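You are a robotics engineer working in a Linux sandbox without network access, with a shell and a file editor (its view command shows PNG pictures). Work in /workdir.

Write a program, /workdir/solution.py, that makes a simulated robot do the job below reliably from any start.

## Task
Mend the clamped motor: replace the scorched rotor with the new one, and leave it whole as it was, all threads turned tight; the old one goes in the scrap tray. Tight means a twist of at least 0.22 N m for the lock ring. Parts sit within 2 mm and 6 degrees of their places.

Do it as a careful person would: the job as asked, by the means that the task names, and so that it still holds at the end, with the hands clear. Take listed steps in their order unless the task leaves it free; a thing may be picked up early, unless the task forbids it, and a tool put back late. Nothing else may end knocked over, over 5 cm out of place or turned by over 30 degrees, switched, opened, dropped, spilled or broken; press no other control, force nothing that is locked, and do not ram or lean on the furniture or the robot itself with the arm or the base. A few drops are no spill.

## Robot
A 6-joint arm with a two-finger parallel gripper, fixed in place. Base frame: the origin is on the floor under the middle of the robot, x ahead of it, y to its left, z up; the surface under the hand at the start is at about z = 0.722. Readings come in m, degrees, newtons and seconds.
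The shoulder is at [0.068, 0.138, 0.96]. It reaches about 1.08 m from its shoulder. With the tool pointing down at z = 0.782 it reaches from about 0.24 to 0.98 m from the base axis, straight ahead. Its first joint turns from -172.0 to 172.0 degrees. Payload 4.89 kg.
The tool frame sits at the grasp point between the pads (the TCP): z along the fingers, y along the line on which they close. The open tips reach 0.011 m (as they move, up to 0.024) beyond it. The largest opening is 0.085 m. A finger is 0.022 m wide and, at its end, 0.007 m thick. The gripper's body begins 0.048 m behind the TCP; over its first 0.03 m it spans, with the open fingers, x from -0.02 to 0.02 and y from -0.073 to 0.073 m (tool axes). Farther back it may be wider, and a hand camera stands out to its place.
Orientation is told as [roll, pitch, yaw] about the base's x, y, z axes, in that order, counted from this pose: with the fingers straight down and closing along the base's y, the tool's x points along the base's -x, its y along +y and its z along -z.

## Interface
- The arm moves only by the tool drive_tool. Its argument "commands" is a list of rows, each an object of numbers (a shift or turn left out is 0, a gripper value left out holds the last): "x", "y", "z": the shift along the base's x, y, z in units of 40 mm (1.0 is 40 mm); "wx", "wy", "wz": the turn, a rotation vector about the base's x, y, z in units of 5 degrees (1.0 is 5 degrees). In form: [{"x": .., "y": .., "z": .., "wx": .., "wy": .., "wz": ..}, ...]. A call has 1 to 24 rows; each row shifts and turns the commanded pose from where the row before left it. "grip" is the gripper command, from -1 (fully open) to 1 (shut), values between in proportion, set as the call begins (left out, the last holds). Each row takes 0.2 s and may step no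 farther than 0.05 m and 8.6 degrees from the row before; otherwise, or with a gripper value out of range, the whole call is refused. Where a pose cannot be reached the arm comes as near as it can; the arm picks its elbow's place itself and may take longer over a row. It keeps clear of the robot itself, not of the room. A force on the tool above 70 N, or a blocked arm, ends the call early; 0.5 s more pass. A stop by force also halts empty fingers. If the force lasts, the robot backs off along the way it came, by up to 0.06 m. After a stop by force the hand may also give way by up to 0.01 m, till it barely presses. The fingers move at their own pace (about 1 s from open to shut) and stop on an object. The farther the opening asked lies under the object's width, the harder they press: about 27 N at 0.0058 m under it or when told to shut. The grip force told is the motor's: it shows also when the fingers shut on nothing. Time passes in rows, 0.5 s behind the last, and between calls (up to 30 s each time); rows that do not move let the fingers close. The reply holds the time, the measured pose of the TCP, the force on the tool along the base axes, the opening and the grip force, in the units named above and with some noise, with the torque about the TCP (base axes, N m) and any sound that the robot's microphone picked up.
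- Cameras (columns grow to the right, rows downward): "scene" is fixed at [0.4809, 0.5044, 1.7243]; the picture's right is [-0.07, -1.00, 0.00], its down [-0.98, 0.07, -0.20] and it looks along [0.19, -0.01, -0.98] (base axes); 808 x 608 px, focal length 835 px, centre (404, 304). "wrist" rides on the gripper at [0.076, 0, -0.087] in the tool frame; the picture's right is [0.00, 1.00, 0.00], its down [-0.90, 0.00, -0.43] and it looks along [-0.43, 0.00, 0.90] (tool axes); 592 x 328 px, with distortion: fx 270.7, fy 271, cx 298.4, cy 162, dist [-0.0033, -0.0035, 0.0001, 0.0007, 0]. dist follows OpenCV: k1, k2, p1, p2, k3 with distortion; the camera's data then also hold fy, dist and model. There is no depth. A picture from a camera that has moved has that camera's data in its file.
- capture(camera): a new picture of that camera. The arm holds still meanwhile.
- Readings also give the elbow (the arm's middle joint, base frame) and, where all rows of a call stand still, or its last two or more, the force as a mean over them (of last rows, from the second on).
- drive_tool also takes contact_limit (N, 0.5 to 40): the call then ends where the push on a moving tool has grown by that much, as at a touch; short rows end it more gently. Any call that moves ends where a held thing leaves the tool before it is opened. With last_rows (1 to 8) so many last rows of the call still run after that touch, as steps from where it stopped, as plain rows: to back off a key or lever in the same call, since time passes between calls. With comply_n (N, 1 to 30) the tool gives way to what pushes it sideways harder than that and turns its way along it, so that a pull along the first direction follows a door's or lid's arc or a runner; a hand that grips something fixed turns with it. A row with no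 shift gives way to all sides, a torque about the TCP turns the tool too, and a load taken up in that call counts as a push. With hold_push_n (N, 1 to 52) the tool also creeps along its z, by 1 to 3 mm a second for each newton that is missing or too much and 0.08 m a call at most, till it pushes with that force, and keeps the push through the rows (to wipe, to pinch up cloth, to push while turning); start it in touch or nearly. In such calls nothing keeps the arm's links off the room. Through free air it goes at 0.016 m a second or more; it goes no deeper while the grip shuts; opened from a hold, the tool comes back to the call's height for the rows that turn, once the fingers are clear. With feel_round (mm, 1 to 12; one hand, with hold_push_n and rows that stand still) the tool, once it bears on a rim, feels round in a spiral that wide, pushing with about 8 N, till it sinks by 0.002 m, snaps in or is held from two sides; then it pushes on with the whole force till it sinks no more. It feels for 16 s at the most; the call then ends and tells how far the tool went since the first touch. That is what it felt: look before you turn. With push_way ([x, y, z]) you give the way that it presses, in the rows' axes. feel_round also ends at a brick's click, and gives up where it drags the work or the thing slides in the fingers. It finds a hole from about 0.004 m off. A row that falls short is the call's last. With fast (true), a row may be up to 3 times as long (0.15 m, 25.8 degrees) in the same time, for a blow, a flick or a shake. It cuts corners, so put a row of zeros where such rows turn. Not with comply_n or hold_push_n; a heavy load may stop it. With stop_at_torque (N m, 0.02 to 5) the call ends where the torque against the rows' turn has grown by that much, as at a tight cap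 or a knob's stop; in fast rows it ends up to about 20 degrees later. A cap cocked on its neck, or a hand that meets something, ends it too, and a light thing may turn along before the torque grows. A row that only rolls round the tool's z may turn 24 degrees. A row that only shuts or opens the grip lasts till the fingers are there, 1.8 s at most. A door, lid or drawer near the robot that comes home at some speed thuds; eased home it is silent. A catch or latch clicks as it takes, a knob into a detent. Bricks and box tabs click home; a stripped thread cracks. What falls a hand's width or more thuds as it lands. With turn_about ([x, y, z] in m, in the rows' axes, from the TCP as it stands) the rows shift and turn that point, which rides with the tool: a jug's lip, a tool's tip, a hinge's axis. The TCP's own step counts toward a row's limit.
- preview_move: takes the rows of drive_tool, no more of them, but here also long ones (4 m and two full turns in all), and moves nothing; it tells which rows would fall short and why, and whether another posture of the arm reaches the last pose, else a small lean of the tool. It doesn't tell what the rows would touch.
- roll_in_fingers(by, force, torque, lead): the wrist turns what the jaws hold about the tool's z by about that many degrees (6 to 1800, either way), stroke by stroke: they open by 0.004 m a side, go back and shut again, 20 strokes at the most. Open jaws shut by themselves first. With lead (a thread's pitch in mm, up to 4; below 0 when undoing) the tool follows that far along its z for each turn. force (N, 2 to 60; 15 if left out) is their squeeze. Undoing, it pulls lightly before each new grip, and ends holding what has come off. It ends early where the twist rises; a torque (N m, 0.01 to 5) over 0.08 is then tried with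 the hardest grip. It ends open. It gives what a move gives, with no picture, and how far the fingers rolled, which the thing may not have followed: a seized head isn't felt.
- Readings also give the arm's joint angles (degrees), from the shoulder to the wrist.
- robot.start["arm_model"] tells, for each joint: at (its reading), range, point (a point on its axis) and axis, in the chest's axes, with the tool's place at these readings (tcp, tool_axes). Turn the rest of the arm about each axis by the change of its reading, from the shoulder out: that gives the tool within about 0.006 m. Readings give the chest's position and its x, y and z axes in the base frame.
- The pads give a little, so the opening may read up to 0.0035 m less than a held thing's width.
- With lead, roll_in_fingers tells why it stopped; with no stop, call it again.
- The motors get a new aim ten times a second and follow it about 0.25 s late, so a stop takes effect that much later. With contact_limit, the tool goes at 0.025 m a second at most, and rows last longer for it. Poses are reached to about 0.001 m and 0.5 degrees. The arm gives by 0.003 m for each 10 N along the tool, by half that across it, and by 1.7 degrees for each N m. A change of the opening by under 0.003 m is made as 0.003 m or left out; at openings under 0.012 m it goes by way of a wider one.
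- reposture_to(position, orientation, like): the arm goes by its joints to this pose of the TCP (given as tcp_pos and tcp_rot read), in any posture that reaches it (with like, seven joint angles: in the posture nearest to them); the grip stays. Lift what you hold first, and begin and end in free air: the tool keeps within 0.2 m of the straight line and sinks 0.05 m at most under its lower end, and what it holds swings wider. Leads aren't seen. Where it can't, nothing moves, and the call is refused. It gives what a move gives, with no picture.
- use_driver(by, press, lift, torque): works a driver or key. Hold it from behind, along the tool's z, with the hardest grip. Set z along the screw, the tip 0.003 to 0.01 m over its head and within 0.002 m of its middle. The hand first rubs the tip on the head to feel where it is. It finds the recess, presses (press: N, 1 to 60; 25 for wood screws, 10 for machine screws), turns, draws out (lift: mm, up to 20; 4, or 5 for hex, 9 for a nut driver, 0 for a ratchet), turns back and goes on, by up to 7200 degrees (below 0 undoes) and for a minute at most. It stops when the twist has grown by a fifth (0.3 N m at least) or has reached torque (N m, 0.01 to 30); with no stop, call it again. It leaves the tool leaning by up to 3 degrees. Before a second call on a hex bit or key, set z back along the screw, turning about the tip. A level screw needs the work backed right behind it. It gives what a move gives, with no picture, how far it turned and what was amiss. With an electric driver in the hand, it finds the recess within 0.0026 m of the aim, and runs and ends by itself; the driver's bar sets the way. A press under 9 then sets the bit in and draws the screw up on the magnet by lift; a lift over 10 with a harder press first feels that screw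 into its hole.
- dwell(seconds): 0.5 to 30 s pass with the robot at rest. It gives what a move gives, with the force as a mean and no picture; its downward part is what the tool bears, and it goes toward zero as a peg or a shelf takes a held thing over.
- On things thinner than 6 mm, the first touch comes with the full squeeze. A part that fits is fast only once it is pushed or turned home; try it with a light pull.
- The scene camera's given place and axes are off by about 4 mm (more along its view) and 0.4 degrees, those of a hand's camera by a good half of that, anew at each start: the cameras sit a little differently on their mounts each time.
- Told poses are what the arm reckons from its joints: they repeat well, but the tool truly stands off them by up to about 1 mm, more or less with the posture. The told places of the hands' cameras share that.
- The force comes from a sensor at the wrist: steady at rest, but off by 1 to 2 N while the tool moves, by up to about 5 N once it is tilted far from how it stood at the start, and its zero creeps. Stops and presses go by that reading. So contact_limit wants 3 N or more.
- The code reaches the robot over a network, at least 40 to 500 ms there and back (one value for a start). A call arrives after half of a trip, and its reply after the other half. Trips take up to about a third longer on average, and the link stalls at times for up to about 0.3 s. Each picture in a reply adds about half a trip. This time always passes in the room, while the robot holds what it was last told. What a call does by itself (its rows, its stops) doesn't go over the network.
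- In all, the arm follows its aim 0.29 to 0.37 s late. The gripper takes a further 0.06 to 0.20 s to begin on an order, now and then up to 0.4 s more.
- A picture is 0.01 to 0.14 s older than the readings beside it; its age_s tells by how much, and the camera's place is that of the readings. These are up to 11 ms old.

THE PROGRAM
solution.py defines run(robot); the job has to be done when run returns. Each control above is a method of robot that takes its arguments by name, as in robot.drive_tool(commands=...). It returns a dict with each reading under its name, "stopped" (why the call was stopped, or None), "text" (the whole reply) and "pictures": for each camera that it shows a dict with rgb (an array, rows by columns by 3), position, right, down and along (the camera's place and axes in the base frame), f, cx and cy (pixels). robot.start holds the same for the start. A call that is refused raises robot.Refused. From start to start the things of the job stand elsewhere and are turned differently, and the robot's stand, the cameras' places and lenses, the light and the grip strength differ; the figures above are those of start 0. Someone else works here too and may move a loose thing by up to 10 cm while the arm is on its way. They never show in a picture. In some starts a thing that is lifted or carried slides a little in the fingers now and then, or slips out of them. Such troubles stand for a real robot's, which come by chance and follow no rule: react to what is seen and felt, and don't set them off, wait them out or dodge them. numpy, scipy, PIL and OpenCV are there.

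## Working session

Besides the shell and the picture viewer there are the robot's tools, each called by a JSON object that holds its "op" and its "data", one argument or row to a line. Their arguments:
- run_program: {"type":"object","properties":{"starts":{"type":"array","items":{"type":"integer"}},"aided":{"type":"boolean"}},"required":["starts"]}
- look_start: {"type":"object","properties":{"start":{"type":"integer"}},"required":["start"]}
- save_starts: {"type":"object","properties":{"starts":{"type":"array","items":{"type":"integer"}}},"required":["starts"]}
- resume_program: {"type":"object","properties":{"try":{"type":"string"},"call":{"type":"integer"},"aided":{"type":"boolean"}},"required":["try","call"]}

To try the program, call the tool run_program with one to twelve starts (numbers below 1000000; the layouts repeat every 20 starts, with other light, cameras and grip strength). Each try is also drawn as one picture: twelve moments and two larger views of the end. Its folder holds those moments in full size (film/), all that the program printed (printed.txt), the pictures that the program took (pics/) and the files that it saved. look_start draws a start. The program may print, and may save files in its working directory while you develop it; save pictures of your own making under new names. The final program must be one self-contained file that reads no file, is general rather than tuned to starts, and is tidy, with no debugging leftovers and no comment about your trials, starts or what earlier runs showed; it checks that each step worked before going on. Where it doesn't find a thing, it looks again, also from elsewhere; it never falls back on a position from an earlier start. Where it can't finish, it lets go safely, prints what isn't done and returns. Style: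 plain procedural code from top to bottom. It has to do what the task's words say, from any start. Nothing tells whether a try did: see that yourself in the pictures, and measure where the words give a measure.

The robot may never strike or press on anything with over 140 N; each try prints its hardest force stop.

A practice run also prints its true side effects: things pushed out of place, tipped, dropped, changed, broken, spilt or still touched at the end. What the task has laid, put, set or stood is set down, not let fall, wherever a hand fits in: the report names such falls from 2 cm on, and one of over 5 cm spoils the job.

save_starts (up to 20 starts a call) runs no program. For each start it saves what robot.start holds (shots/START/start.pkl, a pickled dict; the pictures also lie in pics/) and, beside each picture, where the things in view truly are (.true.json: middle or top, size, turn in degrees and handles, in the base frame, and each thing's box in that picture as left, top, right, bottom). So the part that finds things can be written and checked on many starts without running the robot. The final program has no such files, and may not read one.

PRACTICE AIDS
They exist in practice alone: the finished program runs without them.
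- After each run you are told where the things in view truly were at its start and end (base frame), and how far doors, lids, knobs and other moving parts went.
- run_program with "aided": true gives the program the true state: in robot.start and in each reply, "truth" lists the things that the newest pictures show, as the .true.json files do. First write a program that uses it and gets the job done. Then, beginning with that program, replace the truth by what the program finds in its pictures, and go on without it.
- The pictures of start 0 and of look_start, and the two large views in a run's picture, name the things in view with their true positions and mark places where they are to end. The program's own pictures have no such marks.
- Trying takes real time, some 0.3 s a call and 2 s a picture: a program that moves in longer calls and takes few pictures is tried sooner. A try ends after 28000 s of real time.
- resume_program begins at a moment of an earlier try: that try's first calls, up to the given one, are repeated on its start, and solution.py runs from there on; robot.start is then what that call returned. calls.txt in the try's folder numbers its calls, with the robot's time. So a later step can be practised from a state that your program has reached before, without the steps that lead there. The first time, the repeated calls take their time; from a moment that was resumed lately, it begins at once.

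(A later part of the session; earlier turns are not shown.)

{"op": "run_program", "data": {
  "starts": [114,201,302,403,504,605,706,807,908,1009]
}}

```text
start 114: the program ran to its end; ended at 535 s after 224 calls; force stops 0; side effects: none; picture: runs/027_start114/film.png
truly, at the start (base frame, m): new rotor middle [0.865, 0.315, 0.778], turned -90.0 degrees; end bell middle [0.785, 0.45, 0.812], turned -90.0 degrees; lock ring middle [0.785, 0.45, 0.799], turned -90.0 degrees; scrap tray top [0.835, 0.612, 0.726], turned -105.0 degrees; small red bearing middle [0.73, 0.075, 0.726], turned -90.0 degrees; spur retainer middle [0.76, 0.133, 0.729], turned -90.0 degrees; small red bearing middle [0.73, 0.017, 0.726], turned -90.0 degrees
truly, at the end (base frame, m): new rotor middle [0.785, 0.45, 0.784], turned -90.0 degrees; end bell middle [0.785, 0.45, 0.812], turned -179.0 degrees; lock ring middle [0.785, 0.45, 0.799], turned 115.0 degrees; scorched rotor middle [0.835, 0.614, 0.736], turned 76.0 degrees; scrap tray top [0.835, 0.612, 0.726], turned -104.0 degrees; scrap tray middle [0.835, 0.612, 0.734], turned -104.0 degrees; motor leaflet middle [1.073, 0.404, 0.855], turned -95.0 degrees; spur retainer middle [0.76, 0.133, 0.729], turned -90.0 degrees; gearbox cover middle [0.87, 0.085, 0.737], turned -90.0 degrees; large blue bearing middle [0.79, 0.075, 0.726], turned -90.0 degrees; small red bearing middle [0.73, 0.075, 0.726], turned -90.0 degrees
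The motor is mended.

start 201: the program ran to its end; ended at 474 s after 219 calls; force stops 0; side effects: none; picture: runs/027_start201/film.png
truly, at the start (base frame, m): new rotor middle [0.715, 0.115, 0.778], turned -90.0 degrees; end bell middle [0.635, 0.25, 0.812], turned -90.0 degrees; lock ring middle [0.635, 0.25, 0.799], turned -90.0 degrees; scorched rotor middle [0.635, 0.25, 0.784], turned -90.0 degrees; scrap tray top [0.743, 0.224, 0.726], turned -14.0 degrees
truly, at the end (base frame, m): new rotor middle [0.635, 0.25, 0.784], turned -90.0 degrees; end bell middle [0.635, 0.25, 0.812], turned -90.0 degrees; lock ring middle [0.635, 0.25, 0.799], turned -107.0 degrees; scorched rotor middle [0.737, 0.226, 0.736], turned -14.0 degrees; scrap tray top [0.743, 0.224, 0.726], turned -14.0 degrees; scrap tray middle [0.743, 0.224, 0.734], turned -14.0 degrees; motor leaflet middle [0.948, 0.347, 0.855], turned -96.0 degrees; spur retainer middle [0.61, -0.067, 0.729], turned -90.0 degrees; gearbox cover middle [0.72, -0.115, 0.737], turned -90.0 degrees; large blue bearing middle [0.64, -0.125, 0.726], turned -90.0 degrees; small red bearing middle [0.58, -0.125, 0.726], turned -90.0 degrees
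The motor is mended.

start 302: the program ran to its end; ended at 552 s after 218 calls; force stops 0; side effects: none; picture: runs/027_start302/film.png
truly, at the start (base frame, m): new rotor middle [0.715, 0.115, 0.778], turned -90.0 degrees; end bell middle [0.635, 0.25, 0.812], turned -90.0 degrees; lock ring middle [0.635, 0.25, 0.799], turned -90.0 degrees; scorched rotor middle [0.635, 0.25, 0.784], turned -90.0 degrees; scrap tray top [0.68, 0.382, 0.726], turned -109.0 degrees; spur retainer middle [0.61, -0.067, 0.729], turned -90.0 degrees; small red bearing middle [0.58, -0.125, 0.726], turned -90.0 degrees; large blue bearing middle [0.64, -0.125, 0.726], turned -90.0 degrees; gearbox cover middle [0.72, -0.115, 0.737], turned -90.0 degrees; small red bearing middle [0.58, -0.183, 0.726], turned -90.0 degrees; large blue bearing middle [0.64, -0.183, 0.726], turned -90.0 degrees; scrap tray middle [0.68, 0.382, 0.734], turned -109.0 degrees; motor leaflet middle [0.926, 0.216, 0.855], turned -91.0 degrees
truly, at the end (base frame, m): new rotor middle [0.635, 0.25, 0.784], turned -90.0 degrees; end bell middle [0.635, 0.25, 0.812], turned -90.0 degrees; lock ring middle [0.635, 0.25, 0.799], turned -116.0 degrees; scorched rotor middle [0.677, 0.375, 0.736], turned 70.0 degrees; scrap tray top [0.68, 0.382, 0.726], turned -109.0 degrees; scrap tray middle [0.68, 0.382, 0.734], turned -109.0 degrees; motor leaflet middle [0.926, 0.216, 0.855], turned -91.0 degrees; spur retainer middle [0.61, -0.067, 0.729], turned -90.0 degrees; gearbox cover middle [0.72, -0.115, 0.737], turned -90.0 degrees; large blue bearing middle [0.64, -0.125, 0.726], turned -90.0 degrees; small red bearing middle [0.58, -0.125, 0.726], turned -90.0 degrees
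The motor is mended.

start 403: the program ran to its end; ended at 530 s after 244 calls; force stops 0; side effects: none; picture: runs/027_start403/film.png
truly, at the start (base frame, m): new rotor middle [0.765, 0.215, 0.778], turned -90.0 degrees; end bell middle [0.685, 0.35, 0.812], turned -90.0 degrees; lock ring middle [0.685, 0.35, 0.799], turned -90.0 degrees; scrap tray top [0.737, 0.515, 0.726], turned -81.0 degrees; small red bearing middle [0.63, -0.083, 0.726], turned -90.0 degrees; large blue bearing middle [0.69, -0.083, 0.726], turned -90.0 degrees; small red bearing middle [0.63, -0.025, 0.726], turned -90.0 degrees; large blue bearing middle [0.69, -0.025, 0.726], turned -90.0 degrees; spur retainer middle [0.66, 0.033, 0.729], turned -90.0 degrees; gearbox cover middle [0.77, -0.015, 0.737], turned -90.0 degrees; gearbox case middle [0.825, -0.221, 0.747], turned -90.0 degrees
truly, at the end (base frame, m): new rotor middle [0.685, 0.35, 0.784], turned -90.0 degrees; end bell middle [0.685, 0.35, 0.812], turned -90.0 degrees; lock ring middle [0.685, 0.35, 0.799], turned -120.0 degrees; scorched rotor middle [0.738, 0.508, 0.736], turned 98.0 degrees; scrap tray top [0.737, 0.515, 0.726], turned -81.0 degrees; scrap tray middle [0.737, 0.515, 0.734], turned -81.0 degrees; motor leaflet middle [0.995, 0.381, 0.855], turned -96.0 degrees; spur retainer middle [0.66, 0.033, 0.729], turned -90.0 degrees; gearbox cover middle [0.77, -0.015, 0.737], turned -90.0 degrees; large blue bearing middle [0.69, -0.025, 0.726], turned -90.0 degrees; small red bearing middle [0.63, -0.025, 0.726], turned -90.0 degrees
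The motor is mended.

start 504: the program ran to its end; ended at 479 s after 219 calls; force stops 0; side effects: none; picture: runs/027_start504/film.png
truly, at the start (base frame, m): new rotor middle [0.765, 0.215, 0.778], turned -90.0 degrees; end bell middle [0.685, 0.35, 0.812], turned -90.0 degrees; lock ring middle [0.685, 0.35, 0.799], turned -90.0 degrees; scorched rotor middle [0.685, 0.35, 0.784], turned -90.0 degrees; scrap tray top [0.736, 0.538, 0.726], turned -115.0 degrees
truly, at the end (base frame, m): new rotor middle [0.685, 0.35, 0.784], turned -90.0 degrees; end bell middle [0.685, 0.35, 0.812], turned -90.0 degrees; lock ring middle [0.685, 0.35, 0.799], turned -130.0 degrees; scorched rotor middle [0.739, 0.538, 0.736], turned 67.0 degrees; scrap tray top [0.737, 0.538, 0.726], turned -115.0 degrees; scrap tray middle [0.737, 0.538, 0.734], turned -115.0 degrees; motor leaflet middle [0.965, 0.416, 0.855], turned -82.0 degrees; spur retainer middle [0.66, 0.033, 0.729], turned -90.0 degrees; gearbox cover middle [0.77, -0.015, 0.737], turned -90.0 degrees; large blue bearing middle [0.69, -0.025, 0.726], turned -90.0 degrees
The motor is mended.

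start 605: the program ran to its end; ended at 629 s after 249 calls; force stops 0; side effects: none; picture: runs/027_start605/film.png
truly, at the start (base frame, m): new rotor middle [0.815, 0.215, 0.778], turned -90.0 degrees; end bell middle [0.735, 0.35, 0.812], turned -90.0 degrees; lock ring middle [0.735, 0.35, 0.799], turned -90.0 degrees; scorched rotor middle [0.735, 0.35, 0.784], turned -90.0 degrees; scrap tray top [0.677, 0.473, 0.726], turned -80.0 degrees; spur retainer middle [0.71, 0.033, 0.729], turned -90.0 degrees; small red bearing middle [0.68, -0.025, 0.726], turned -90.0 degrees; large blue bearing middle [0.74, -0.025, 0.726], turned -90.0 degrees; small red bearing middle [0.68, -0.083, 0.726], turned -90.0 degrees
truly, at the end (base frame, m): new rotor middle [0.735, 0.35, 0.784], turned -90.0 degrees; end bell middle [0.735, 0.35, 0.812], turned -89.0 degrees; lock ring middle [0.735, 0.35, 0.799], turned 127.0 degrees; scorched rotor middle [0.674, 0.48, 0.736], turned 101.0 degrees; scrap tray top [0.677, 0.473, 0.726], turned -80.0 degrees; scrap tray middle [0.677, 0.473, 0.734], turned -80.0 degrees; motor leaflet middle [0.99, 0.384, 0.855], turned -88.0 degrees; spur retainer middle [0.71, 0.033, 0.729], turned -90.0 degrees; gearbox cover middle [0.82, -0.015, 0.737], turned -90.0 degrees; large blue bearing middle [0.74, -0.025, 0.726], turned -90.0 degrees
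The motor is mended.

start 706: the program ran to its end; ended at 484 s after 221 calls; force stops 0; side effects: none; picture: runs/027_start706/film.png
truly, at the start (base frame, m): new rotor middle [0.765, 0.215, 0.778], turned -90.0 degrees; end bell middle [0.685, 0.35, 0.812], turned -90.0 degrees; lock ring middle [0.685, 0.35, 0.799], turned -90.0 degrees; scorched rotor middle [0.685, 0.35, 0.784], turned -90.0 degrees; scrap tray top [0.746, 0.504, 0.726], turned -99.0 degrees
truly, at the end (base frame, m): new rotor middle [0.685, 0.35, 0.784], turned -90.0 degrees; end bell middle [0.685, 0.35, 0.812], turned -90.0 degrees; lock ring middle [0.685, 0.35, 0.799], turned -124.0 degrees; scorched rotor middle [0.747, 0.506, 0.736], turned 82.0 degrees; scrap tray top [0.746, 0.504, 0.726], turned -98.0 degrees; scrap tray middle [0.746, 0.504, 0.734], turned -98.0 degrees; motor leaflet middle [0.978, 0.254, 0.855], turned -81.0 degrees; spur retainer middle [0.66, 0.033, 0.729], turned -90.0 degrees; gearbox cover middle [0.77, -0.015, 0.737], turned -90.0 degrees; large blue bearing middle [0.69, -0.025, 0.726], turned -90.0 degrees
The motor is mended.

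start 807: the program ran to its end; ended at 593 s after 230 calls; force stops 1, the hardest at 70 N; side effects: none; picture: runs/027_start807/film.png
truly, at the start (base frame, m): new rotor middle [0.715, 0.265, 0.778], turned -90.0 degrees; end bell middle [0.635, 0.4, 0.812], turned -90.0 degrees; lock ring middle [0.635, 0.4, 0.799], turned -90.0 degrees; scorched rotor middle [0.635, 0.4, 0.784], turned -90.0 degrees; scrap tray top [0.676, 0.575, 0.726], turned -93.0 degrees
truly, at the end (base frame, m): new rotor middle [0.635, 0.4, 0.784], turned -90.0 degrees; end bell middle [0.635, 0.4, 0.812], turned -152.0 degrees; lock ring middle [0.635, 0.4, 0.799], turned 120.0 degrees; scorched rotor middle [0.674, 0.575, 0.736], turned 87.0 degrees; scrap tray top [0.676, 0.575, 0.726], turned -93.0 degrees; scrap tray middle [0.676, 0.575, 0.734], turned -93.0 degrees; motor leaflet middle [0.928, 0.434, 0.855], turned -79.0 degrees; spur retainer middle [0.61, 0.083, 0.729], turned -90.0 degrees; gearbox cover middle [0.72, 0.035, 0.737], turned -90.0 degrees; large blue bearing middle [0.64, 0.025, 0.726], turned -90.0 degrees; small red bearing middle [0.58, 0.025, 0.726], turned -90.0 degrees
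Trouble trying to screw the lock ring tight: the arm did not get there (stopped in row 4: the force on the tool passed its limit at 70 N (the readings are from after the stop); the commanded pose is now the measured one).
The motor is mended.

start 908: the program ran to its end; ended at 698 s after 339 calls; force stops 0; side effects: none; picture: runs/027_start908/film.png
truly, at the start (base frame, m): new rotor middle [0.715, 0.265, 0.778], turned -90.0 degrees; end bell middle [0.635, 0.4, 0.812], turned -90.0 degrees; lock ring middle [0.635, 0.4, 0.799], turned -90.0 degrees; scorched rotor middle [0.635, 0.4, 0.784], turned -90.0 degrees; scrap tray top [0.699, 0.522, 0.726], turned -114.0 degrees
truly, at the end (base frame, m): new rotor middle [0.635, 0.4, 0.784], turned -90.0 degrees; end bell middle [0.635, 0.4, 0.812], turned -90.0 degrees; lock ring middle [0.635, 0.4, 0.799], turned -120.0 degrees; scorched rotor middle [0.695, 0.515, 0.736], turned 65.0 degrees; scrap tray top [0.699, 0.523, 0.726], turned -114.0 degrees; scrap tray middle [0.699, 0.523, 0.734], turned -114.0 degrees; motor leaflet middle [0.927, 0.361, 0.855], turned -100.0 degrees; spur retainer middle [0.61, 0.083, 0.729], turned -90.0 degrees; gearbox cover middle [0.72, 0.035, 0.737], turned -90.0 degrees; large blue bearing middle [0.64, 0.025, 0.726], turned -90.0 degrees
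Trouble trying to take off the spacer: the spacer slipped.
The motor is mended.

start 1009: the program ran to its end; ended at 542 s after 217 calls; force stops 0; side effects: none; picture: runs/027_start1009/film.png
truly, at the start (base frame, m): new rotor middle [0.815, 0.165, 0.778], turned -90.0 degrees; end bell middle [0.735, 0.3, 0.812], turned -90.0 degrees; lock ring middle [0.735, 0.3, 0.799], turned -90.0 degrees; scorched rotor middle [0.735, 0.3, 0.784], turned -90.0 degrees; scrap tray top [0.898, 0.194, 0.726], turned -180.0 degrees; small red bearing middle [0.68, -0.133, 0.726], turned -90.0 degrees; small red bearing middle [0.68, -0.075, 0.726], turned -90.0 degrees
truly, at the end (base frame, m): new rotor middle [0.735, 0.3, 0.784], turned -90.0 degrees; end bell middle [0.735, 0.3, 0.812], turned -90.0 degrees; lock ring middle [0.735, 0.3, 0.799], turned -102.0 degrees; scorched rotor middle [0.891, 0.189, 0.736], turned -179.0 degrees; scrap tray top [0.898, 0.194, 0.726], turned -180.0 degrees; scrap tray middle [0.898, 0.194, 0.734], turned -180.0 degrees; motor leaflet middle [1.061, 0.29, 0.855], turned -92.0 degrees; spur retainer middle [0.71, -0.017, 0.729], turned -90.0 degrees; gearbox cover middle [0.82, -0.065, 0.737], turned -90.0 degrees; large blue bearing middle [0.74, -0.075, 0.726], turned -90.0 degrees
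The motor is mended.
```

```bash
cd /workdir; ls runs/027_start807 runs/027_start807/pics | head -20; tail -32 runs/027_start807/calls.txt | cut -c1-220
```

```text
runs/027_start807:
calls.txt
film
film.png
pics
printed.txt
solution.py

runs/027_start807/pics:
000_scene.json
000_scene.png
000_wrist.json
000_wrist.png
003_scene.json
003_scene.png
005_wrist.json
005_wrist.png
008_wrist.json
008_wrist.png
011_wrist.json
199 428.0 s drive_tool
200 428.3 s preview_move
201 431.1 s drive_tool
202 431.6 s capture
203 435.3 s drive_tool
204 437.8 s drive_tool
205 438.1 s capture
206 439.9 s drive_tool
207 440.4 s preview_move
208 443.2 s drive_tool
209 443.5 s capture
210 445.0 s drive_tool
211 449.3 s drive_tool
212 517.2 s roll_in_fingers
213 558.0 s roll_in_fingers
214 559.9 s drive_tool
215 561.5 s drive_tool
216 563.3 s drive_tool
217 564.9 s drive_tool
218 565.2 s preview_move
219 567.3 s drive_tool
220 567.6 s capture
221 568.2 s preview_move
222 569.4 s drive_tool
223 572.8 s drive_tool
224 586.2 s roll_in_fingers
225 588.0 s drive_tool
226 588.3 s preview_move
227 589.5 s drive_tool
228 589.8 s capture
229 591.6 s drive_tool
230 593.2 s drive_tool
```

View /workdir/runs/027_start807/film.png

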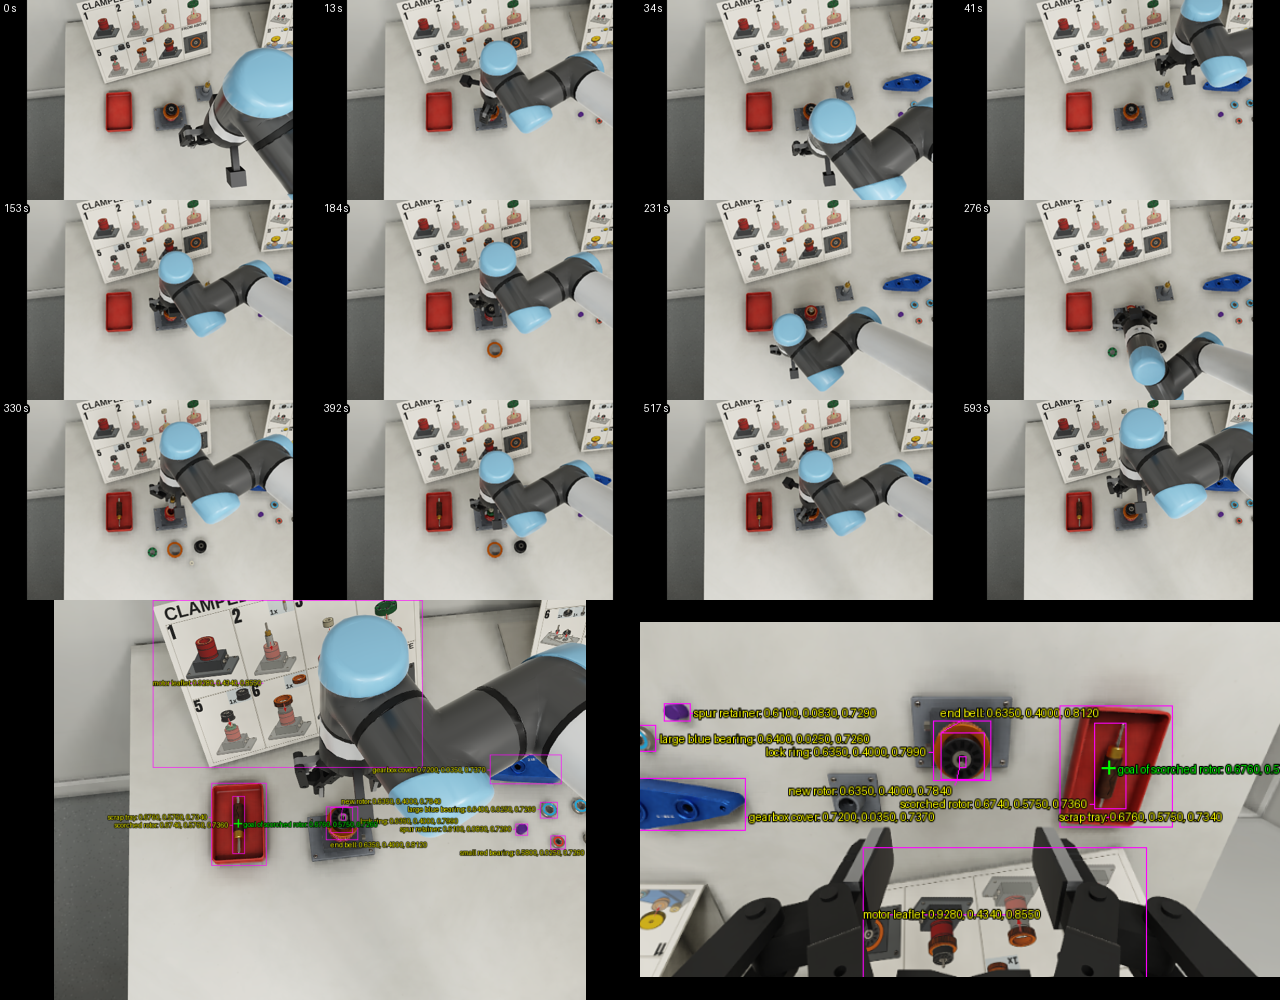

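```bash
cd /workdir && ls && ls runs/027_start807 && sed -n 205,225p runs/027_start807/calls.txt | cut -c1-260 && cat runs/027_start807/printed.txt | tail -30
```

```text
a.png
b.png
c.png
dev
lst.py
m0.png
m12.png
m16.png
m4.png
m8.png
pics
runs
shots
solution.py
src
src_022
src_023
src_027
start0
v.png
v2.png
v3.png
v4.png
v5.png
v6.png
z.py
z1.png
z2.png
z3.png
calls.txt
film
film.png
pics
printed.txt
solution.py
205 438.1 s capture
206 439.9 s drive_tool
207 440.4 s preview_move
208 443.2 s drive_tool
209 443.5 s capture
210 445.0 s drive_tool
211 449.3 s drive_tool
212 517.2 s roll_in_fingers
213 558.0 s roll_in_fingers
214 559.9 s drive_tool
215 561.5 s drive_tool
216 563.3 s drive_tool
217 564.9 s drive_tool
218 565.2 s preview_move
219 567.3 s drive_tool
220 567.6 s capture
221 568.2 s preview_move
222 569.4 s drive_tool
223 572.8 s drive_tool
224 586.2 s roll_in_fingers
225 588.0 s drive_tool
Trouble trying to screw the lock ring tight: the arm did not get there (stopped in row 4: the force on the tool passed its limit at 70 N (the readings are from after the stop); the commanded pose is now the measured one).
The motor is mended.
```

```bash
cd /workdir && cat src/c_job.py
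```

```text
# ---------------------------------------------------------------- handling

def held_pose():
    """How far the hand's camera shows the held part shifted and swung in the fingers."""
    held, axes = job["held"], tool_turn()
    view = dict(look(), jaws=axes[:, 1] / (gap() / 2))
    centre, turn = tcp() + axes @ held["centre"], axes @ held["turn"]
    way, reach = (turn[:, 2], 0.022) if "rotor" in held["name"] else (axes[:, 0], 0.009)
    seen = fit([view], held["name"], centre, turn, shifts=[0.001 * axes[:, 1], reach * way],
               swings=[15 * axes[:, 1]])
    swing = Rotation.from_matrix(seen["turn"] @ turn.T).as_rotvec(degrees=True)
    return np.array([(seen["centre"] - centre) @ way, swing @ axes[:, 1]])


def take_hold(name, centre, tilt):
    """Notes how the part lies in the shut fingers."""
    inside = tool_turn().T @ (centre - tcp())
    angle = tilt - job["aim"][2]
    job["bumps"] = []
    job["held"] = dict(name=name, centre=inside * [1, 0, 1], angle=angle,
                       turn=DOWN @ turned(0, angle))
    job["held"]["least gap"] = max(0.002, min(gap(), PARTS[name]["width"]) - 0.004)
    if name in RINGS:
        job["held"]["at first"] = held_pose()


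def lift():
    """Draws the held part straight up, slowly while it is on a shaft or in a bore."""
    name, (place, yaw, pitch) = job["held"]["name"], job["aim"]
    if min(apart(place, job["motor"]), apart(place, job["stand"])) > 0.045:
        return rise(0.02, step=0.01)
    clear = TABLE + (0.19 if "rotor" in name else 0.16)
    if feel_to(np.array([*place[:2], max(clear, place[2] + 0.01)]), yaw, pitch, touch=15):
        job["held"] = None
        raise RuntimeError(f"the {name} is stuck")


def pick(name, centre, tilt, grip):
    """Takes a part whose axis has this tilt in the plane of the hand's pitch."""
    if grip is None:
        raise RuntimeError(f"the {name} is out of reach")
    place, yaw, pitch = grip
    width = PARTS[name]["width"]
    open_for(name)
    if apart(place, tcp()) > 0.002 or abs(yaw - job["aim"][1]) + abs(pitch - job["aim"][2]) > 2:
        travel(place + 0.035 * UP, yaw, pitch)
    if feel_to(place, yaw, pitch) and tcp()[2] > place[2] + 0.002:
        job["places"][name]["lost"] = True
        tips = [tcp() + tool_turn() @ [0, side * (gap() / 2 + 0.004), finger_reach(gap())]
                for side in (-1, 1)]
        job["bumps"] += [block(tip, tip[2] - TABLE, 0.002) for tip in tips]
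        raise RuntimeError(f"the fingers met something on the way to the {name}")
    set_gap(0)
    least = 0.003 if tilt and "rotor" in name else width - 0.003
    if not least < gap() < width + (0.007 if tilt else 0.003):
        job["places"][name]["lost"] = True
        raise RuntimeError(f"the fingers did not get the {name}")
    take_hold(name, centre, tilt)
    lift()


def holding_pose(centre, yaw, tilt):
    """The hand pose that brings the held part's middle to centre, with its axis at this tilt."""
    pitch = tilt - job["held"]["angle"]
    return centre - hand_turn(yaw, pitch) @ job["held"]["centre"], yaw, pitch


def release(centre, turn):
    name = job["held"]["name"]
    job["held"] = None
    job["places"][name] = dict(centre=centre, turn=turn)
    set_gap(gap() + 0.014)
    rise(0.035, step=0.01)


def set_down(tilt=0, margin=0):
    """Puts the held part on a free place of the table, with its axis at this tilt."""
    name = job["held"]["name"]
    height = PARTS[name]["radius" if abs(tilt) == 90 else "foot"]
    simple = tilt == 0 and abs(job["held"]["angle"]) < 5
    yaws = (0,) if simple else (-90, -120, 120) if tilt < 0 and "rotor" in name else (90, 60, -60)
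    for tries_left in (2, 1, 0):
        spots = free_spots(name, margin if simple else 0.04 if "rotor" in name else 0.02)
        spots = [spot for spot in spots if simple or spot[0] < job["motor"][0] - 0.14]
        pose = roomiest(name, [holding_pose(spot + height * UP, yaw, tilt)
                               for spot in spots[:60] for yaw in yaws], need=0)
        if pose is None:
            raise RuntimeError(f"there is no room to put the {name} down")
        place, yaw, pitch = pose
        centre = place + hand_turn(yaw, pitch) @ job["held"]["centre"]
        travel(place + 0.04 * UP, yaw, pitch)
        feel_to(place - 0.012 * UP, yaw, pitch)
        if tcp()[2] < place[2] + 0.0075 or not tries_left:
            return release(centre, turned(yaw, tilt))
        job["bumps"].append(block(centre, 0.024, 0.03))


def quarter_turn_pad(height, next_height):
    """Where on the pads a part can be held with the fingertips off the table at -30 and at 60."""
    across, depth = np.meshgrid(np.arange(-8, 8.1, 0.5) / 1000, np.arange(1, 6.1, 0.5) / 1000)
    before = height - 0.866 * depth - 0.5 * (0.011 - across)
    after = next_height - 0.5 * depth - 0.866 * (0.011 + across)
    merit = (5 * np.minimum(before, 0.0012) + np.minimum(after, 0.0012)
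             + 0.1 * depth - 0.05 * abs(across))
    return across.flat[merit.argmax()], depth.flat[merit.argmax()]


def make_room(name, centre):
    """Parks the ring that is nearest to a part elsewhere; tells whether it did."""
    for other in neighbours(name, centre)[:1]:
        pose = locate(other)
        if "seen" in pose and apart(pose["centre"], centre) < 0.07:
            pick(other, pose["centre"], 0, grip_pose(other, pose["centre"], job["aim"][1]))
            set_down(margin=0.02)
            return True
    return False


def tilt_toward(pose, yaw):
    """How far a part's axis leans along this direction."""
    x, _, z = turned(yaw).T @ pose["turn"][:, 2]
    return np.degrees(np.arctan2(x, z))


def square_to(name, tilt):
    """The nearest tilt at which a part can lie on the table."""
    return np.copysign(90, tilt) if "rotor" in name else 90 * round(tilt / 90)


def awkward_grips(name, pose, lowest, pitch):
    """Hand poses round a part in any attitude that keep the fingertips above a height."""
    yaw, tilt = yaw_and_tilt(pose)
    flat = name in RINGS and abs(tilt - 90) > 80
    yaws = range(-120, 121, 15) if flat else [yaw + half for half in (0, -180, 180, -360)]
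    leans = {yaw: tilt_toward(pose, yaw) for yaw in sorted(yaws, key=abs)}
    yaws = [yaw for yaw, lean in leans.items() if -30 <= pitch + square_to(name, lean) - lean <= 60]
    grips = []
    for along in (0.03, 0.02, 0.04, 0.05, -0.004, -0.022, 0.069) if "rotor" in name else [0]:
        point = pose["centre"] - along * pose["turn"][:, 2]
        below = point[2] - max(lowest, floor_under(point)[2] + 0.0015)
        depth = (below - 0.004 * abs(np.sin(np.radians(pitch)))) / np.cos(np.radians(pitch))
        pad = (-0.007 * np.sign(pitch), min(depth, 0.005))
        if below > (-0.001 if flat else 0.002):
            grips += [grip_pose(name, point, yaw, pitch, pad) for yaw in yaws]
    return grips


def rearrange(name, pose):
    """Takes a part that lies awkwardly and puts it down squarely where the hand has room."""
    choices = [awkward_grips(name, pose, TABLE + lowest, pitch)
               for lowest in (0, 0.0075) for pitch in (0, 20, -20, 40)]
    middle = pose["centre"] - ROTOR_MIDDLE * ("rotor" in name) * pose["turn"][:, 2]
    for need in (0.004, 0.001, -0.002, -0.005):
        grip = next(filter(None, (roomiest(name, grips, need) for grips in choices)), None)
        if grip:
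            tilt = tilt_toward(pose, grip[1])
            pick(name, pose["centre"], tilt, grip)
            return set_down(square_to(name, tilt))
        if need == 0.001 and make_room(name, middle):
            return None
    raise RuntimeError(f"the {name} is out of reach")


def turn_up(name, pose):
    """Turns a ring that lies on its side or upside down a quarter turn toward upright."""
    part = PARTS[name]
    yaw, tilt = yaw_and_tilt(pose)
    if abs(tilt - 90) < 15:
        tilt, heights, yaws = -90, (part["radius"], part["foot"]), [yaw - 180, yaw + 180]
    else:
        tilt, heights, yaws = -180, (part["foot"], part["radius"]), range(-120, 121, 30)
    centre = np.array([*pose["centre"][:2], TABLE + heights[0]])
    flange = 0.004 * (name == "end bell")
    pad = quarter_turn_pad(heights[0], heights[1] - flange)
    grips = [grip_pose(name, centre, yaw, -30, pad) for yaw in yaws]
    flat = (pose["turn"][:, 2] @ turned(grips[0][1], tilt)[:, 2] > 0.96
            and abs(pose["centre"][2] - centre[2]) < 0.004)
    grip = flat and in_the_open(centre) and roomiest(name, grips, need=0.004)
    if not grip:
        return rearrange(name, pose)
    pick(name, centre, tilt, grip)
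    set_down(tilt + 90)


def in_tray(pose):
    tray = job["places"]["tray"]
    ends = pose["centre"] - tray["centre"] + np.outer([-0.0715, 0.0325], pose["turn"][:, 2])
    return (abs(ends @ tray["turn"]) < [0.066, 0.043, 0.012]).all()


def pick_lying_rotor(name, pose):
    """Takes the rotor from the table with the hand leaning; tells whether there was room."""
    yaw, tilt = yaw_and_tilt(pose)
    if abs(tilt - 90) > 8 or pose["centre"][2] > TABLE + 0.0125 or not in_the_open(pose["centre"]):
        return False
    centre = np.array([*pose["centre"][:2], TABLE + PARTS[name]["radius"]])
    if name == "old rotor":
        point, pitch, pad = centre - 0.02 * turned(yaw)[:, 0], 45, (-0.002, 0.003)
    else:
        point, pitch, pad = centre, 60, (-0.0025, 0.002)
    grips = [grip_pose(name, point, yaw + turns, pitch, pad) for turns in (0, 360, -360)]
    grip = roomiest(name, grips, need=0.004)
    if grip:
        pick(name, centre, 90, grip)
    return bool(grip)


def fetch(name, pose):
    """Ends holding the part so that it can be put in upright or, the old rotor, laid flat."""
    for _ in range(8):
        centre, tilt = pose["centre"], yaw_and_tilt(pose)[1]
        if name == "old rotor" and tilt < 15:
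            grips = [grip_pose(name, centre, yaw, -45, (0.0096, 0.0014))
                     for yaw in (0, 30, -30, 60, -60)]
            return pick(name, centre, 0, roomiest(name, grips))
        in_place = min(apart(centre, seat) for seat in seats_of(name)) < 0.005
        lies_free = beside(centre, obstacles(name)).min() > PARTS[name]["radius"] + 0.002
        if "seen" in pose and (in_place or lies_free):
            return pick(name, centre, 0, grip_pose(name, centre, job["aim"][1]))
        if name == "new rotor" and tilt < 15:
            return pick(name, centre, 0, grip_from_above(name, centre))
        if name in RINGS and tilt > 75:
            turn_up(name, pose)
        elif "rotor" in name and pick_lying_rotor(name, pose):
            return None
        else:
            rearrange(name, pose)
        job["places"][name]["lost"] = True
        pose = locate(name)
    raise RuntimeError(f"the {name} could not be set upright")


def check_hold(first_try):
    """Makes sure that a ring has not shifted in the fingers, and allows for it if a rotor has."""
    held = job["held"]
    shift, swing = held_pose() - held.get("at first", 0)
    if held["name"] in RINGS:
        if abs(shift) > 0.0015 or abs(np.radians(swing)) * PARTS[held["name"]]["radius"] > 0.0022:
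            raise RuntimeError(f"the {held['name']} has shifted in the fingers")
        return
    if abs(shift) > 0.003:
        held["centre"] = held["centre"] + shift * held["turn"][:, 2]
    if abs(swing) > (8 if first_try else 1.5):
        held.update(angle=held["angle"] + swing, turn=DOWN @ turned(0, held["angle"] + swing))


def insert(seat, play):
    """Lowers the held part to within play of its seat, trying to each side if it catches."""
    name = job["held"]["name"]
    mouth = TABLE + (0.095 if "rotor" in name else SHAFT_TOP + 0.008)
    entry = mouth + PARTS[name]["foot"] - seat[2]
    travel(*holding_pose(seat + (entry + 0.015 * ("rotor" in name)) * UP, 0, 0))
    asides = [(0, 0), (0, 0), (1, 0), (-1, 0), (0, 1), (0, -1), (2, 0), (-2, 0),
              (1, 1), (-1, -1), (1, -1), (-1, 1), (3, 0), (-3, 0)]
    for count, (x, y) in enumerate(asides):
        check_hold(count == 0)
        place, yaw, pitch = holding_pose(seat + [0.0011 * x, 0.0011 * y, 0], 0, 0)
        move((place + entry * UP, yaw, pitch), step=0.008)
        feel_to(place - 0.004 * UP, yaw, pitch, touch=3.5)
        if tcp()[2] < place[2] + play:
            return
        move((np.array([*tcp()[:2], place[2] + entry]), yaw, pitch), step=0.008)
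    raise RuntimeError(f"the {name} does not go in")


def let_go():
    """Puts away whatever is held and takes the hand up."""
    held = job["held"]
    if held and "rotor" in held["name"] and abs(held["angle"]) < 20:
        insert(job["stand"] + STAND_SEAT * UP, 0.012)
        release(job["stand"] + STAND_SEAT * UP, UPRIGHT)
    elif held:
        set_down(square_to(held["name"], held["angle"] + job["aim"][2] * (held["name"] in RINGS)))
        job["places"][held["name"]]["lost"] = True
    elif gap() < 0.06:
        set_gap(gap() + 0.014)
    rise(max(0.0, TABLE + 0.165 - job["aim"][0][2]), step=0.015)


def lower_and_open():
    """Lowers whatever could not be put away until it touches, and lets go of it there."""
    place, yaw, pitch = job["aim"]
    if job["held"]:
        feel_to(np.array([*place[:2], TABLE + 0.01]), yaw, pitch)
        release(tcp(), UPRIGHT)


# ---------------------------------------------------------------- the steps of the job

def calibrated(views, top, mount):
    """The top of the motor and the camera's mounting with which all the views agree."""
    pixels = []
    for view in (remounted(view, mount) for view in views):
        ray = (top - view["eye"]) / np.linalg.norm(top - view["eye"])
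        seen = fit([view], "motor", top, shifts=[*level(0.006), 0.006 * ray])
        if seen["edge"] < 1.2 or seen["colour"] < 0.55:
            raise RuntimeError("the motor was not where it had seemed")
        pixels.append(project(view, seen["centre"]))

    def misfit(values):
        errors = [project(remounted(view, values[2:]), top + [*values[:2], 0]) - pixel
                  for view, pixel in zip(views, pixels)]
        return np.concatenate([np.ravel(errors) / 0.25, values[2:5] / 0.002, values[5:] / 0.2])

    solution = least_squares(misfit, np.zeros(8), x_scale=[0.001] * 5 + [0.1] * 3)
    if abs(solution.fun).max() > 8:
        raise RuntimeError("the views of the motor do not agree")
    return top + [*solution.x[:2], 0], solution.x[2:]


def measure_motor():
    """Finds the motor's axis and, from views all round it, how the hand's camera really sits."""
    job["mount"] = np.zeros(6)
    set_gap(OPEN)
    top = find("motor", 1.5)["centre"]
    views = []
    for back, height, yaw in ((0.2, 0.18, 0), (0, 0.13, 0), (0, 0.045, -120), (0, 0.045, 120),
                              (0, 0.045, 0), (0, 0.005, 0)):
        move((top + [-back, 0, height], yaw, 0))
        views.append(look())
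        if height > 0.1:
            seen = fit(views[-1:], "motor", top, shifts=level(0.025))
            if seen["edge"] < 1.2 or seen["colour"] < 0.55:
                raise RuntimeError("the motor was not where it had seemed")
            top = seen["centre"]
    top, job["mount"] = calibrated(views, *calibrated(views, top, job["mount"]))
    job["motor"] = top - BELL_TOP * UP
    views = [remounted(view, job["mount"]) for view in views[:2]]
    job["survey"] = views[0]
    job["clamp"] = fit(views, "clamp", job["motor"] + 0.003 * UP, swings=[90 * UP])["turn"]
    job["places"] = {name: dict(centre=seat_of(name), turn=UPRIGHT) for name in PARTS}
    travel(top + [-0.15, 0, 0.1])


def find_tray():
    job["places"]["tray"] = find("tray", 1.5)


def find_new_rotor():
    rough = find("rotor top", 1.0)["centre"]
    travel(rough + 0.12 * UP)
    pose = fit([look()], "rotor top", rough, shifts=level(0.025))
    if pose["edge"] < 0.85 or pose["colour"] < 0.7:
        raise RuntimeError("the new rotor was not where it had seemed")
    job["places"]["new rotor"] = pose
    job["stand"] = pose["centre"] - STAND_SEAT * UP


def on_thread(pose):
    """Whether the lock ring sits squarely on the motor, screwed down or not."""
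    return (apart(pose["centre"], job["motor"]) < 0.003 and yaw_and_tilt(pose)[1] < 8
            and pose["centre"][2] < seat_of("lock ring")[2] + PARTS["lock ring"]["play"])


def reach_round_ring(pose):
    open_for("lock ring")
    place, yaw, pitch = grip_pose("lock ring", np.array([*job["motor"][:2], pose["centre"][2]]), 0)
    travel(place + 0.035 * UP)
    if feel_to(place, yaw, pitch):
        raise RuntimeError("the fingers met something on the way to the lock ring")


def comes_freely():
    """Shuts the fingers and pulls lightly; tells whether what they hold came along."""
    place, yaw, pitch = job["aim"]
    set_gap(0)
    if not feel_to(place + 0.008 * UP, yaw, pitch, touch=8):
        return True
    move((place, yaw, pitch), step=0.004)
    return False


def unscrew(pose):
    """Undoes the lock ring and ends holding it."""
    reach_round_ring(pose)
    job["places"]["lock ring"]["lost"] = True
    turned_before = "ring when tight" in job
    free = turned_before and comes_freely()
    job.setdefault("ring when tight", pose.get("seen", pose["centre"]))
    for _ in range(2):
        free = free or "come off" in roll(-1800, 30, -1.0)
    if not free or abs(gap() - PARTS["lock ring"]["width"]) > 0.003:
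        raise RuntimeError("the lock ring has not come off")
    take_hold("lock ring", tcp() + 0.0168 * tool_turn()[:, 2], 0)
    lift()
    move((job["aim"][0], 0, 0))


def parked(name, pose):
    """Whether a ring stands upright on the open table."""
    room = beside(pose["centre"], obstacles(name)).min()
    return "seen" in pose and room > PARTS[name]["radius"] + 0.02


def take_off(name):
    """Takes a ring off the motor and ends when it is seen standing on the table."""
    for _ in range(3):
        pose = locate(name)
        if parked(name, pose):
            return
        if name == "lock ring" and on_thread(pose):
            unscrew(pose)
        else:
            fetch(name, pose)
        set_down()
    raise RuntimeError(f"the {name} could not be parked")


def tray_seen(colour):
    """Measures the tray again from where the hand is; tells whether that much of it shows."""
    tray = job["places"]["tray"]
    seen = fit([look()], "tray", tray["centre"], tray["turn"], level(0.02), [12 * UP])
    if seen["edge"] > 0.9 and seen["colour"] > colour:
        job["places"]["tray"] = seen
    return job["places"]["tray"] is seen


def pose_in_tray():
    """The hand pose that lays the held rotor along the middle of the tray."""
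    tray = job["places"]["tray"]
    along = np.degrees(np.arctan2(tray["turn"][1, 0], tray["turn"][0, 0])) % 180
    outward = np.degrees(np.arctan2(tray["centre"][1], tray["centre"][0]))
    yaws = [(abs(off) + 0.2 * abs((along + half - outward) % 360 - 180), along + half + off)
            for half in (0, -180, 180, -360) for off in (0, -10, 10, -20, 20)]
    poses = [holding_pose(tray["centre"] + 0.003 * UP + ROTOR_MIDDLE * turned(yaw)[:, 0], yaw, 90)
             for _, yaw in sorted(yaws) if -175 < yaw - outward + 10 < 175]
    pose = roomiest("old rotor", poses, but=["tray"])
    if pose is None:
        raise RuntimeError("the tray is out of reach")
    return pose


def face_tray():
    """Carries the rotor to where the hand's camera shows the tray, and measures the tray there."""
    for _ in range(3):
        _, yaw, pitch = pose_in_tray()
        places = [job["places"]["tray"]["centre"] + turned(yaw) @ [back, 0, 0.15]
                  for back in (0.125, 0.08, 0.04)]
        travel(next((place for place in places if reachable(place, yaw, pitch)), places[-1]),
               yaw, pitch)
        if tray_seen(0.62):
            return
        find_tray()
    raise RuntimeError("the tray was not where it had seemed")


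def lower_into_tray():
    """Brings the held rotor down on the bottom of the tray and gives its pose there."""
    seen = False
    for _ in range(4):
        if not seen:
            face_tray()
        place, yaw, pitch = pose_in_tray()
        move((place + 0.13 * UP, yaw, pitch), (place + 0.07 * UP, yaw, pitch))
        feel_to(place - 0.01 * UP, yaw, pitch)
        pose = dict(centre=tcp() + tool_turn() @ job["held"]["centre"], turn=turned(yaw, 90))
        seen = tray_seen(0.57)
        if seen and in_tray(pose):
            return np.array([*pose["centre"][:2], TABLE + 0.014]), pose["turn"]
        rise(0.13)
    raise RuntimeError("the rotor could not be brought into the tray")


def scrap(name):
    """Draws the old rotor out, lays it in the tray and looks whether it lies there."""
    pose = locate(name)
    if in_tray(pose):
        return
    fetch(name, pose)
    centre, turn = lower_into_tray()
    release(centre, turn)
    rise(0.04)
    seen = fit([look()], name, centre, turn, level(0.015), [15 * UP])
    if not (seen["edge"] > 0.9 and seen["colour"] > 0.5 and in_tray(seen)):
        raise RuntimeError("the old rotor was not seen in the tray")
    job["places"][name] = seen


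def put_on(name):
    """Puts a part into the motor and looks whether it is on its seat."""
    pose = locate(name)
    if not seated(name, pose):
        fetch(name, pose)
        insert(seat_of(name), PARTS[name]["play"])
        release(seat_of(name), UPRIGHT)
        if not seated(name, locate(name)):
            raise RuntimeError(f"the {name} is not on its seat")


def screw_on(name):
    """Turns the lock ring until the twist is reached, and looks whether it is as low as before."""
    pose = locate(name)
    if on_thread(pose):
        reach_round_ring(pose)
    else:
        fetch(name, pose)
        insert(seat_of(name), PARTS[name]["play"])
    job["held"] = None
    job["places"][name] = dict(centre=seat_of(name), turn=UPRIGHT)
    stop = ""
    for _ in range(4):
        stop = stop or roll(1800, 15, 1.0, torque=0.35)
    rise(0.035, step=0.01)
    pose = locate(name)
    if not ("torque" in stop and seated(name, pose)
            and apart(pose.get("seen", pose["centre"]), job["ring when tight"]) < 0.0009):
        take_off(name)
        raise RuntimeError("the lock ring did not come tight on its seat")


def attempt(text, step, *names):
    """Does one step, clearing up and trying again after trouble; tells whether it worked."""
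    for count in range(8):
        try:
            if count:
                let_go()
                for name in RINGS:
                    if name not in names and is_lost(name):
                        locate(name)
            step(*names)
            return True
        except TROUBLE + (job["robot"].Refused,) as trouble:
            print(f"Trouble trying to {text}: {trouble}.")
    return False


def run(robot):
    job.clear()
    job.update(robot=robot, reply=robot.dwell(seconds=0.5), held=None, bumps=[], places={})
    aim_from_readings()
    steps = [("find the motor", measure_motor), ("find the scrap tray", find_tray),
             ("find the new rotor", find_new_rotor)]
    steps += [(f"take off the {name}", take_off, name) for name in RINGS]
    steps += [("lay the old rotor in the tray", scrap, "old rotor")]
    steps += [(f"put in the {name}", put_on, name) for name in ["new rotor"] + RINGS[:0:-1]]
    steps += [("screw the lock ring tight", screw_on, "lock ring")]
    undone, stuck = [], False
    for text, step, *names in steps:
        if stuck or not attempt(text, step, *names):
            undone.append(text)
            # An old rotor that has gone missing does not stand in the way of the later steps.
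            stuck = stuck or step is not scrap or job["held"] or not is_lost("old rotor")
    for last_step in (let_go, lower_and_open, lambda: rise(0.08)):
        try:
            last_step()
        except TROUBLE + (robot.Refused,) as trouble:
            print(f"Trouble taking the hand away: {trouble}.")
    print(f"Not done: {'; '.join(undone)}." if undone else "The motor is mended.")
```

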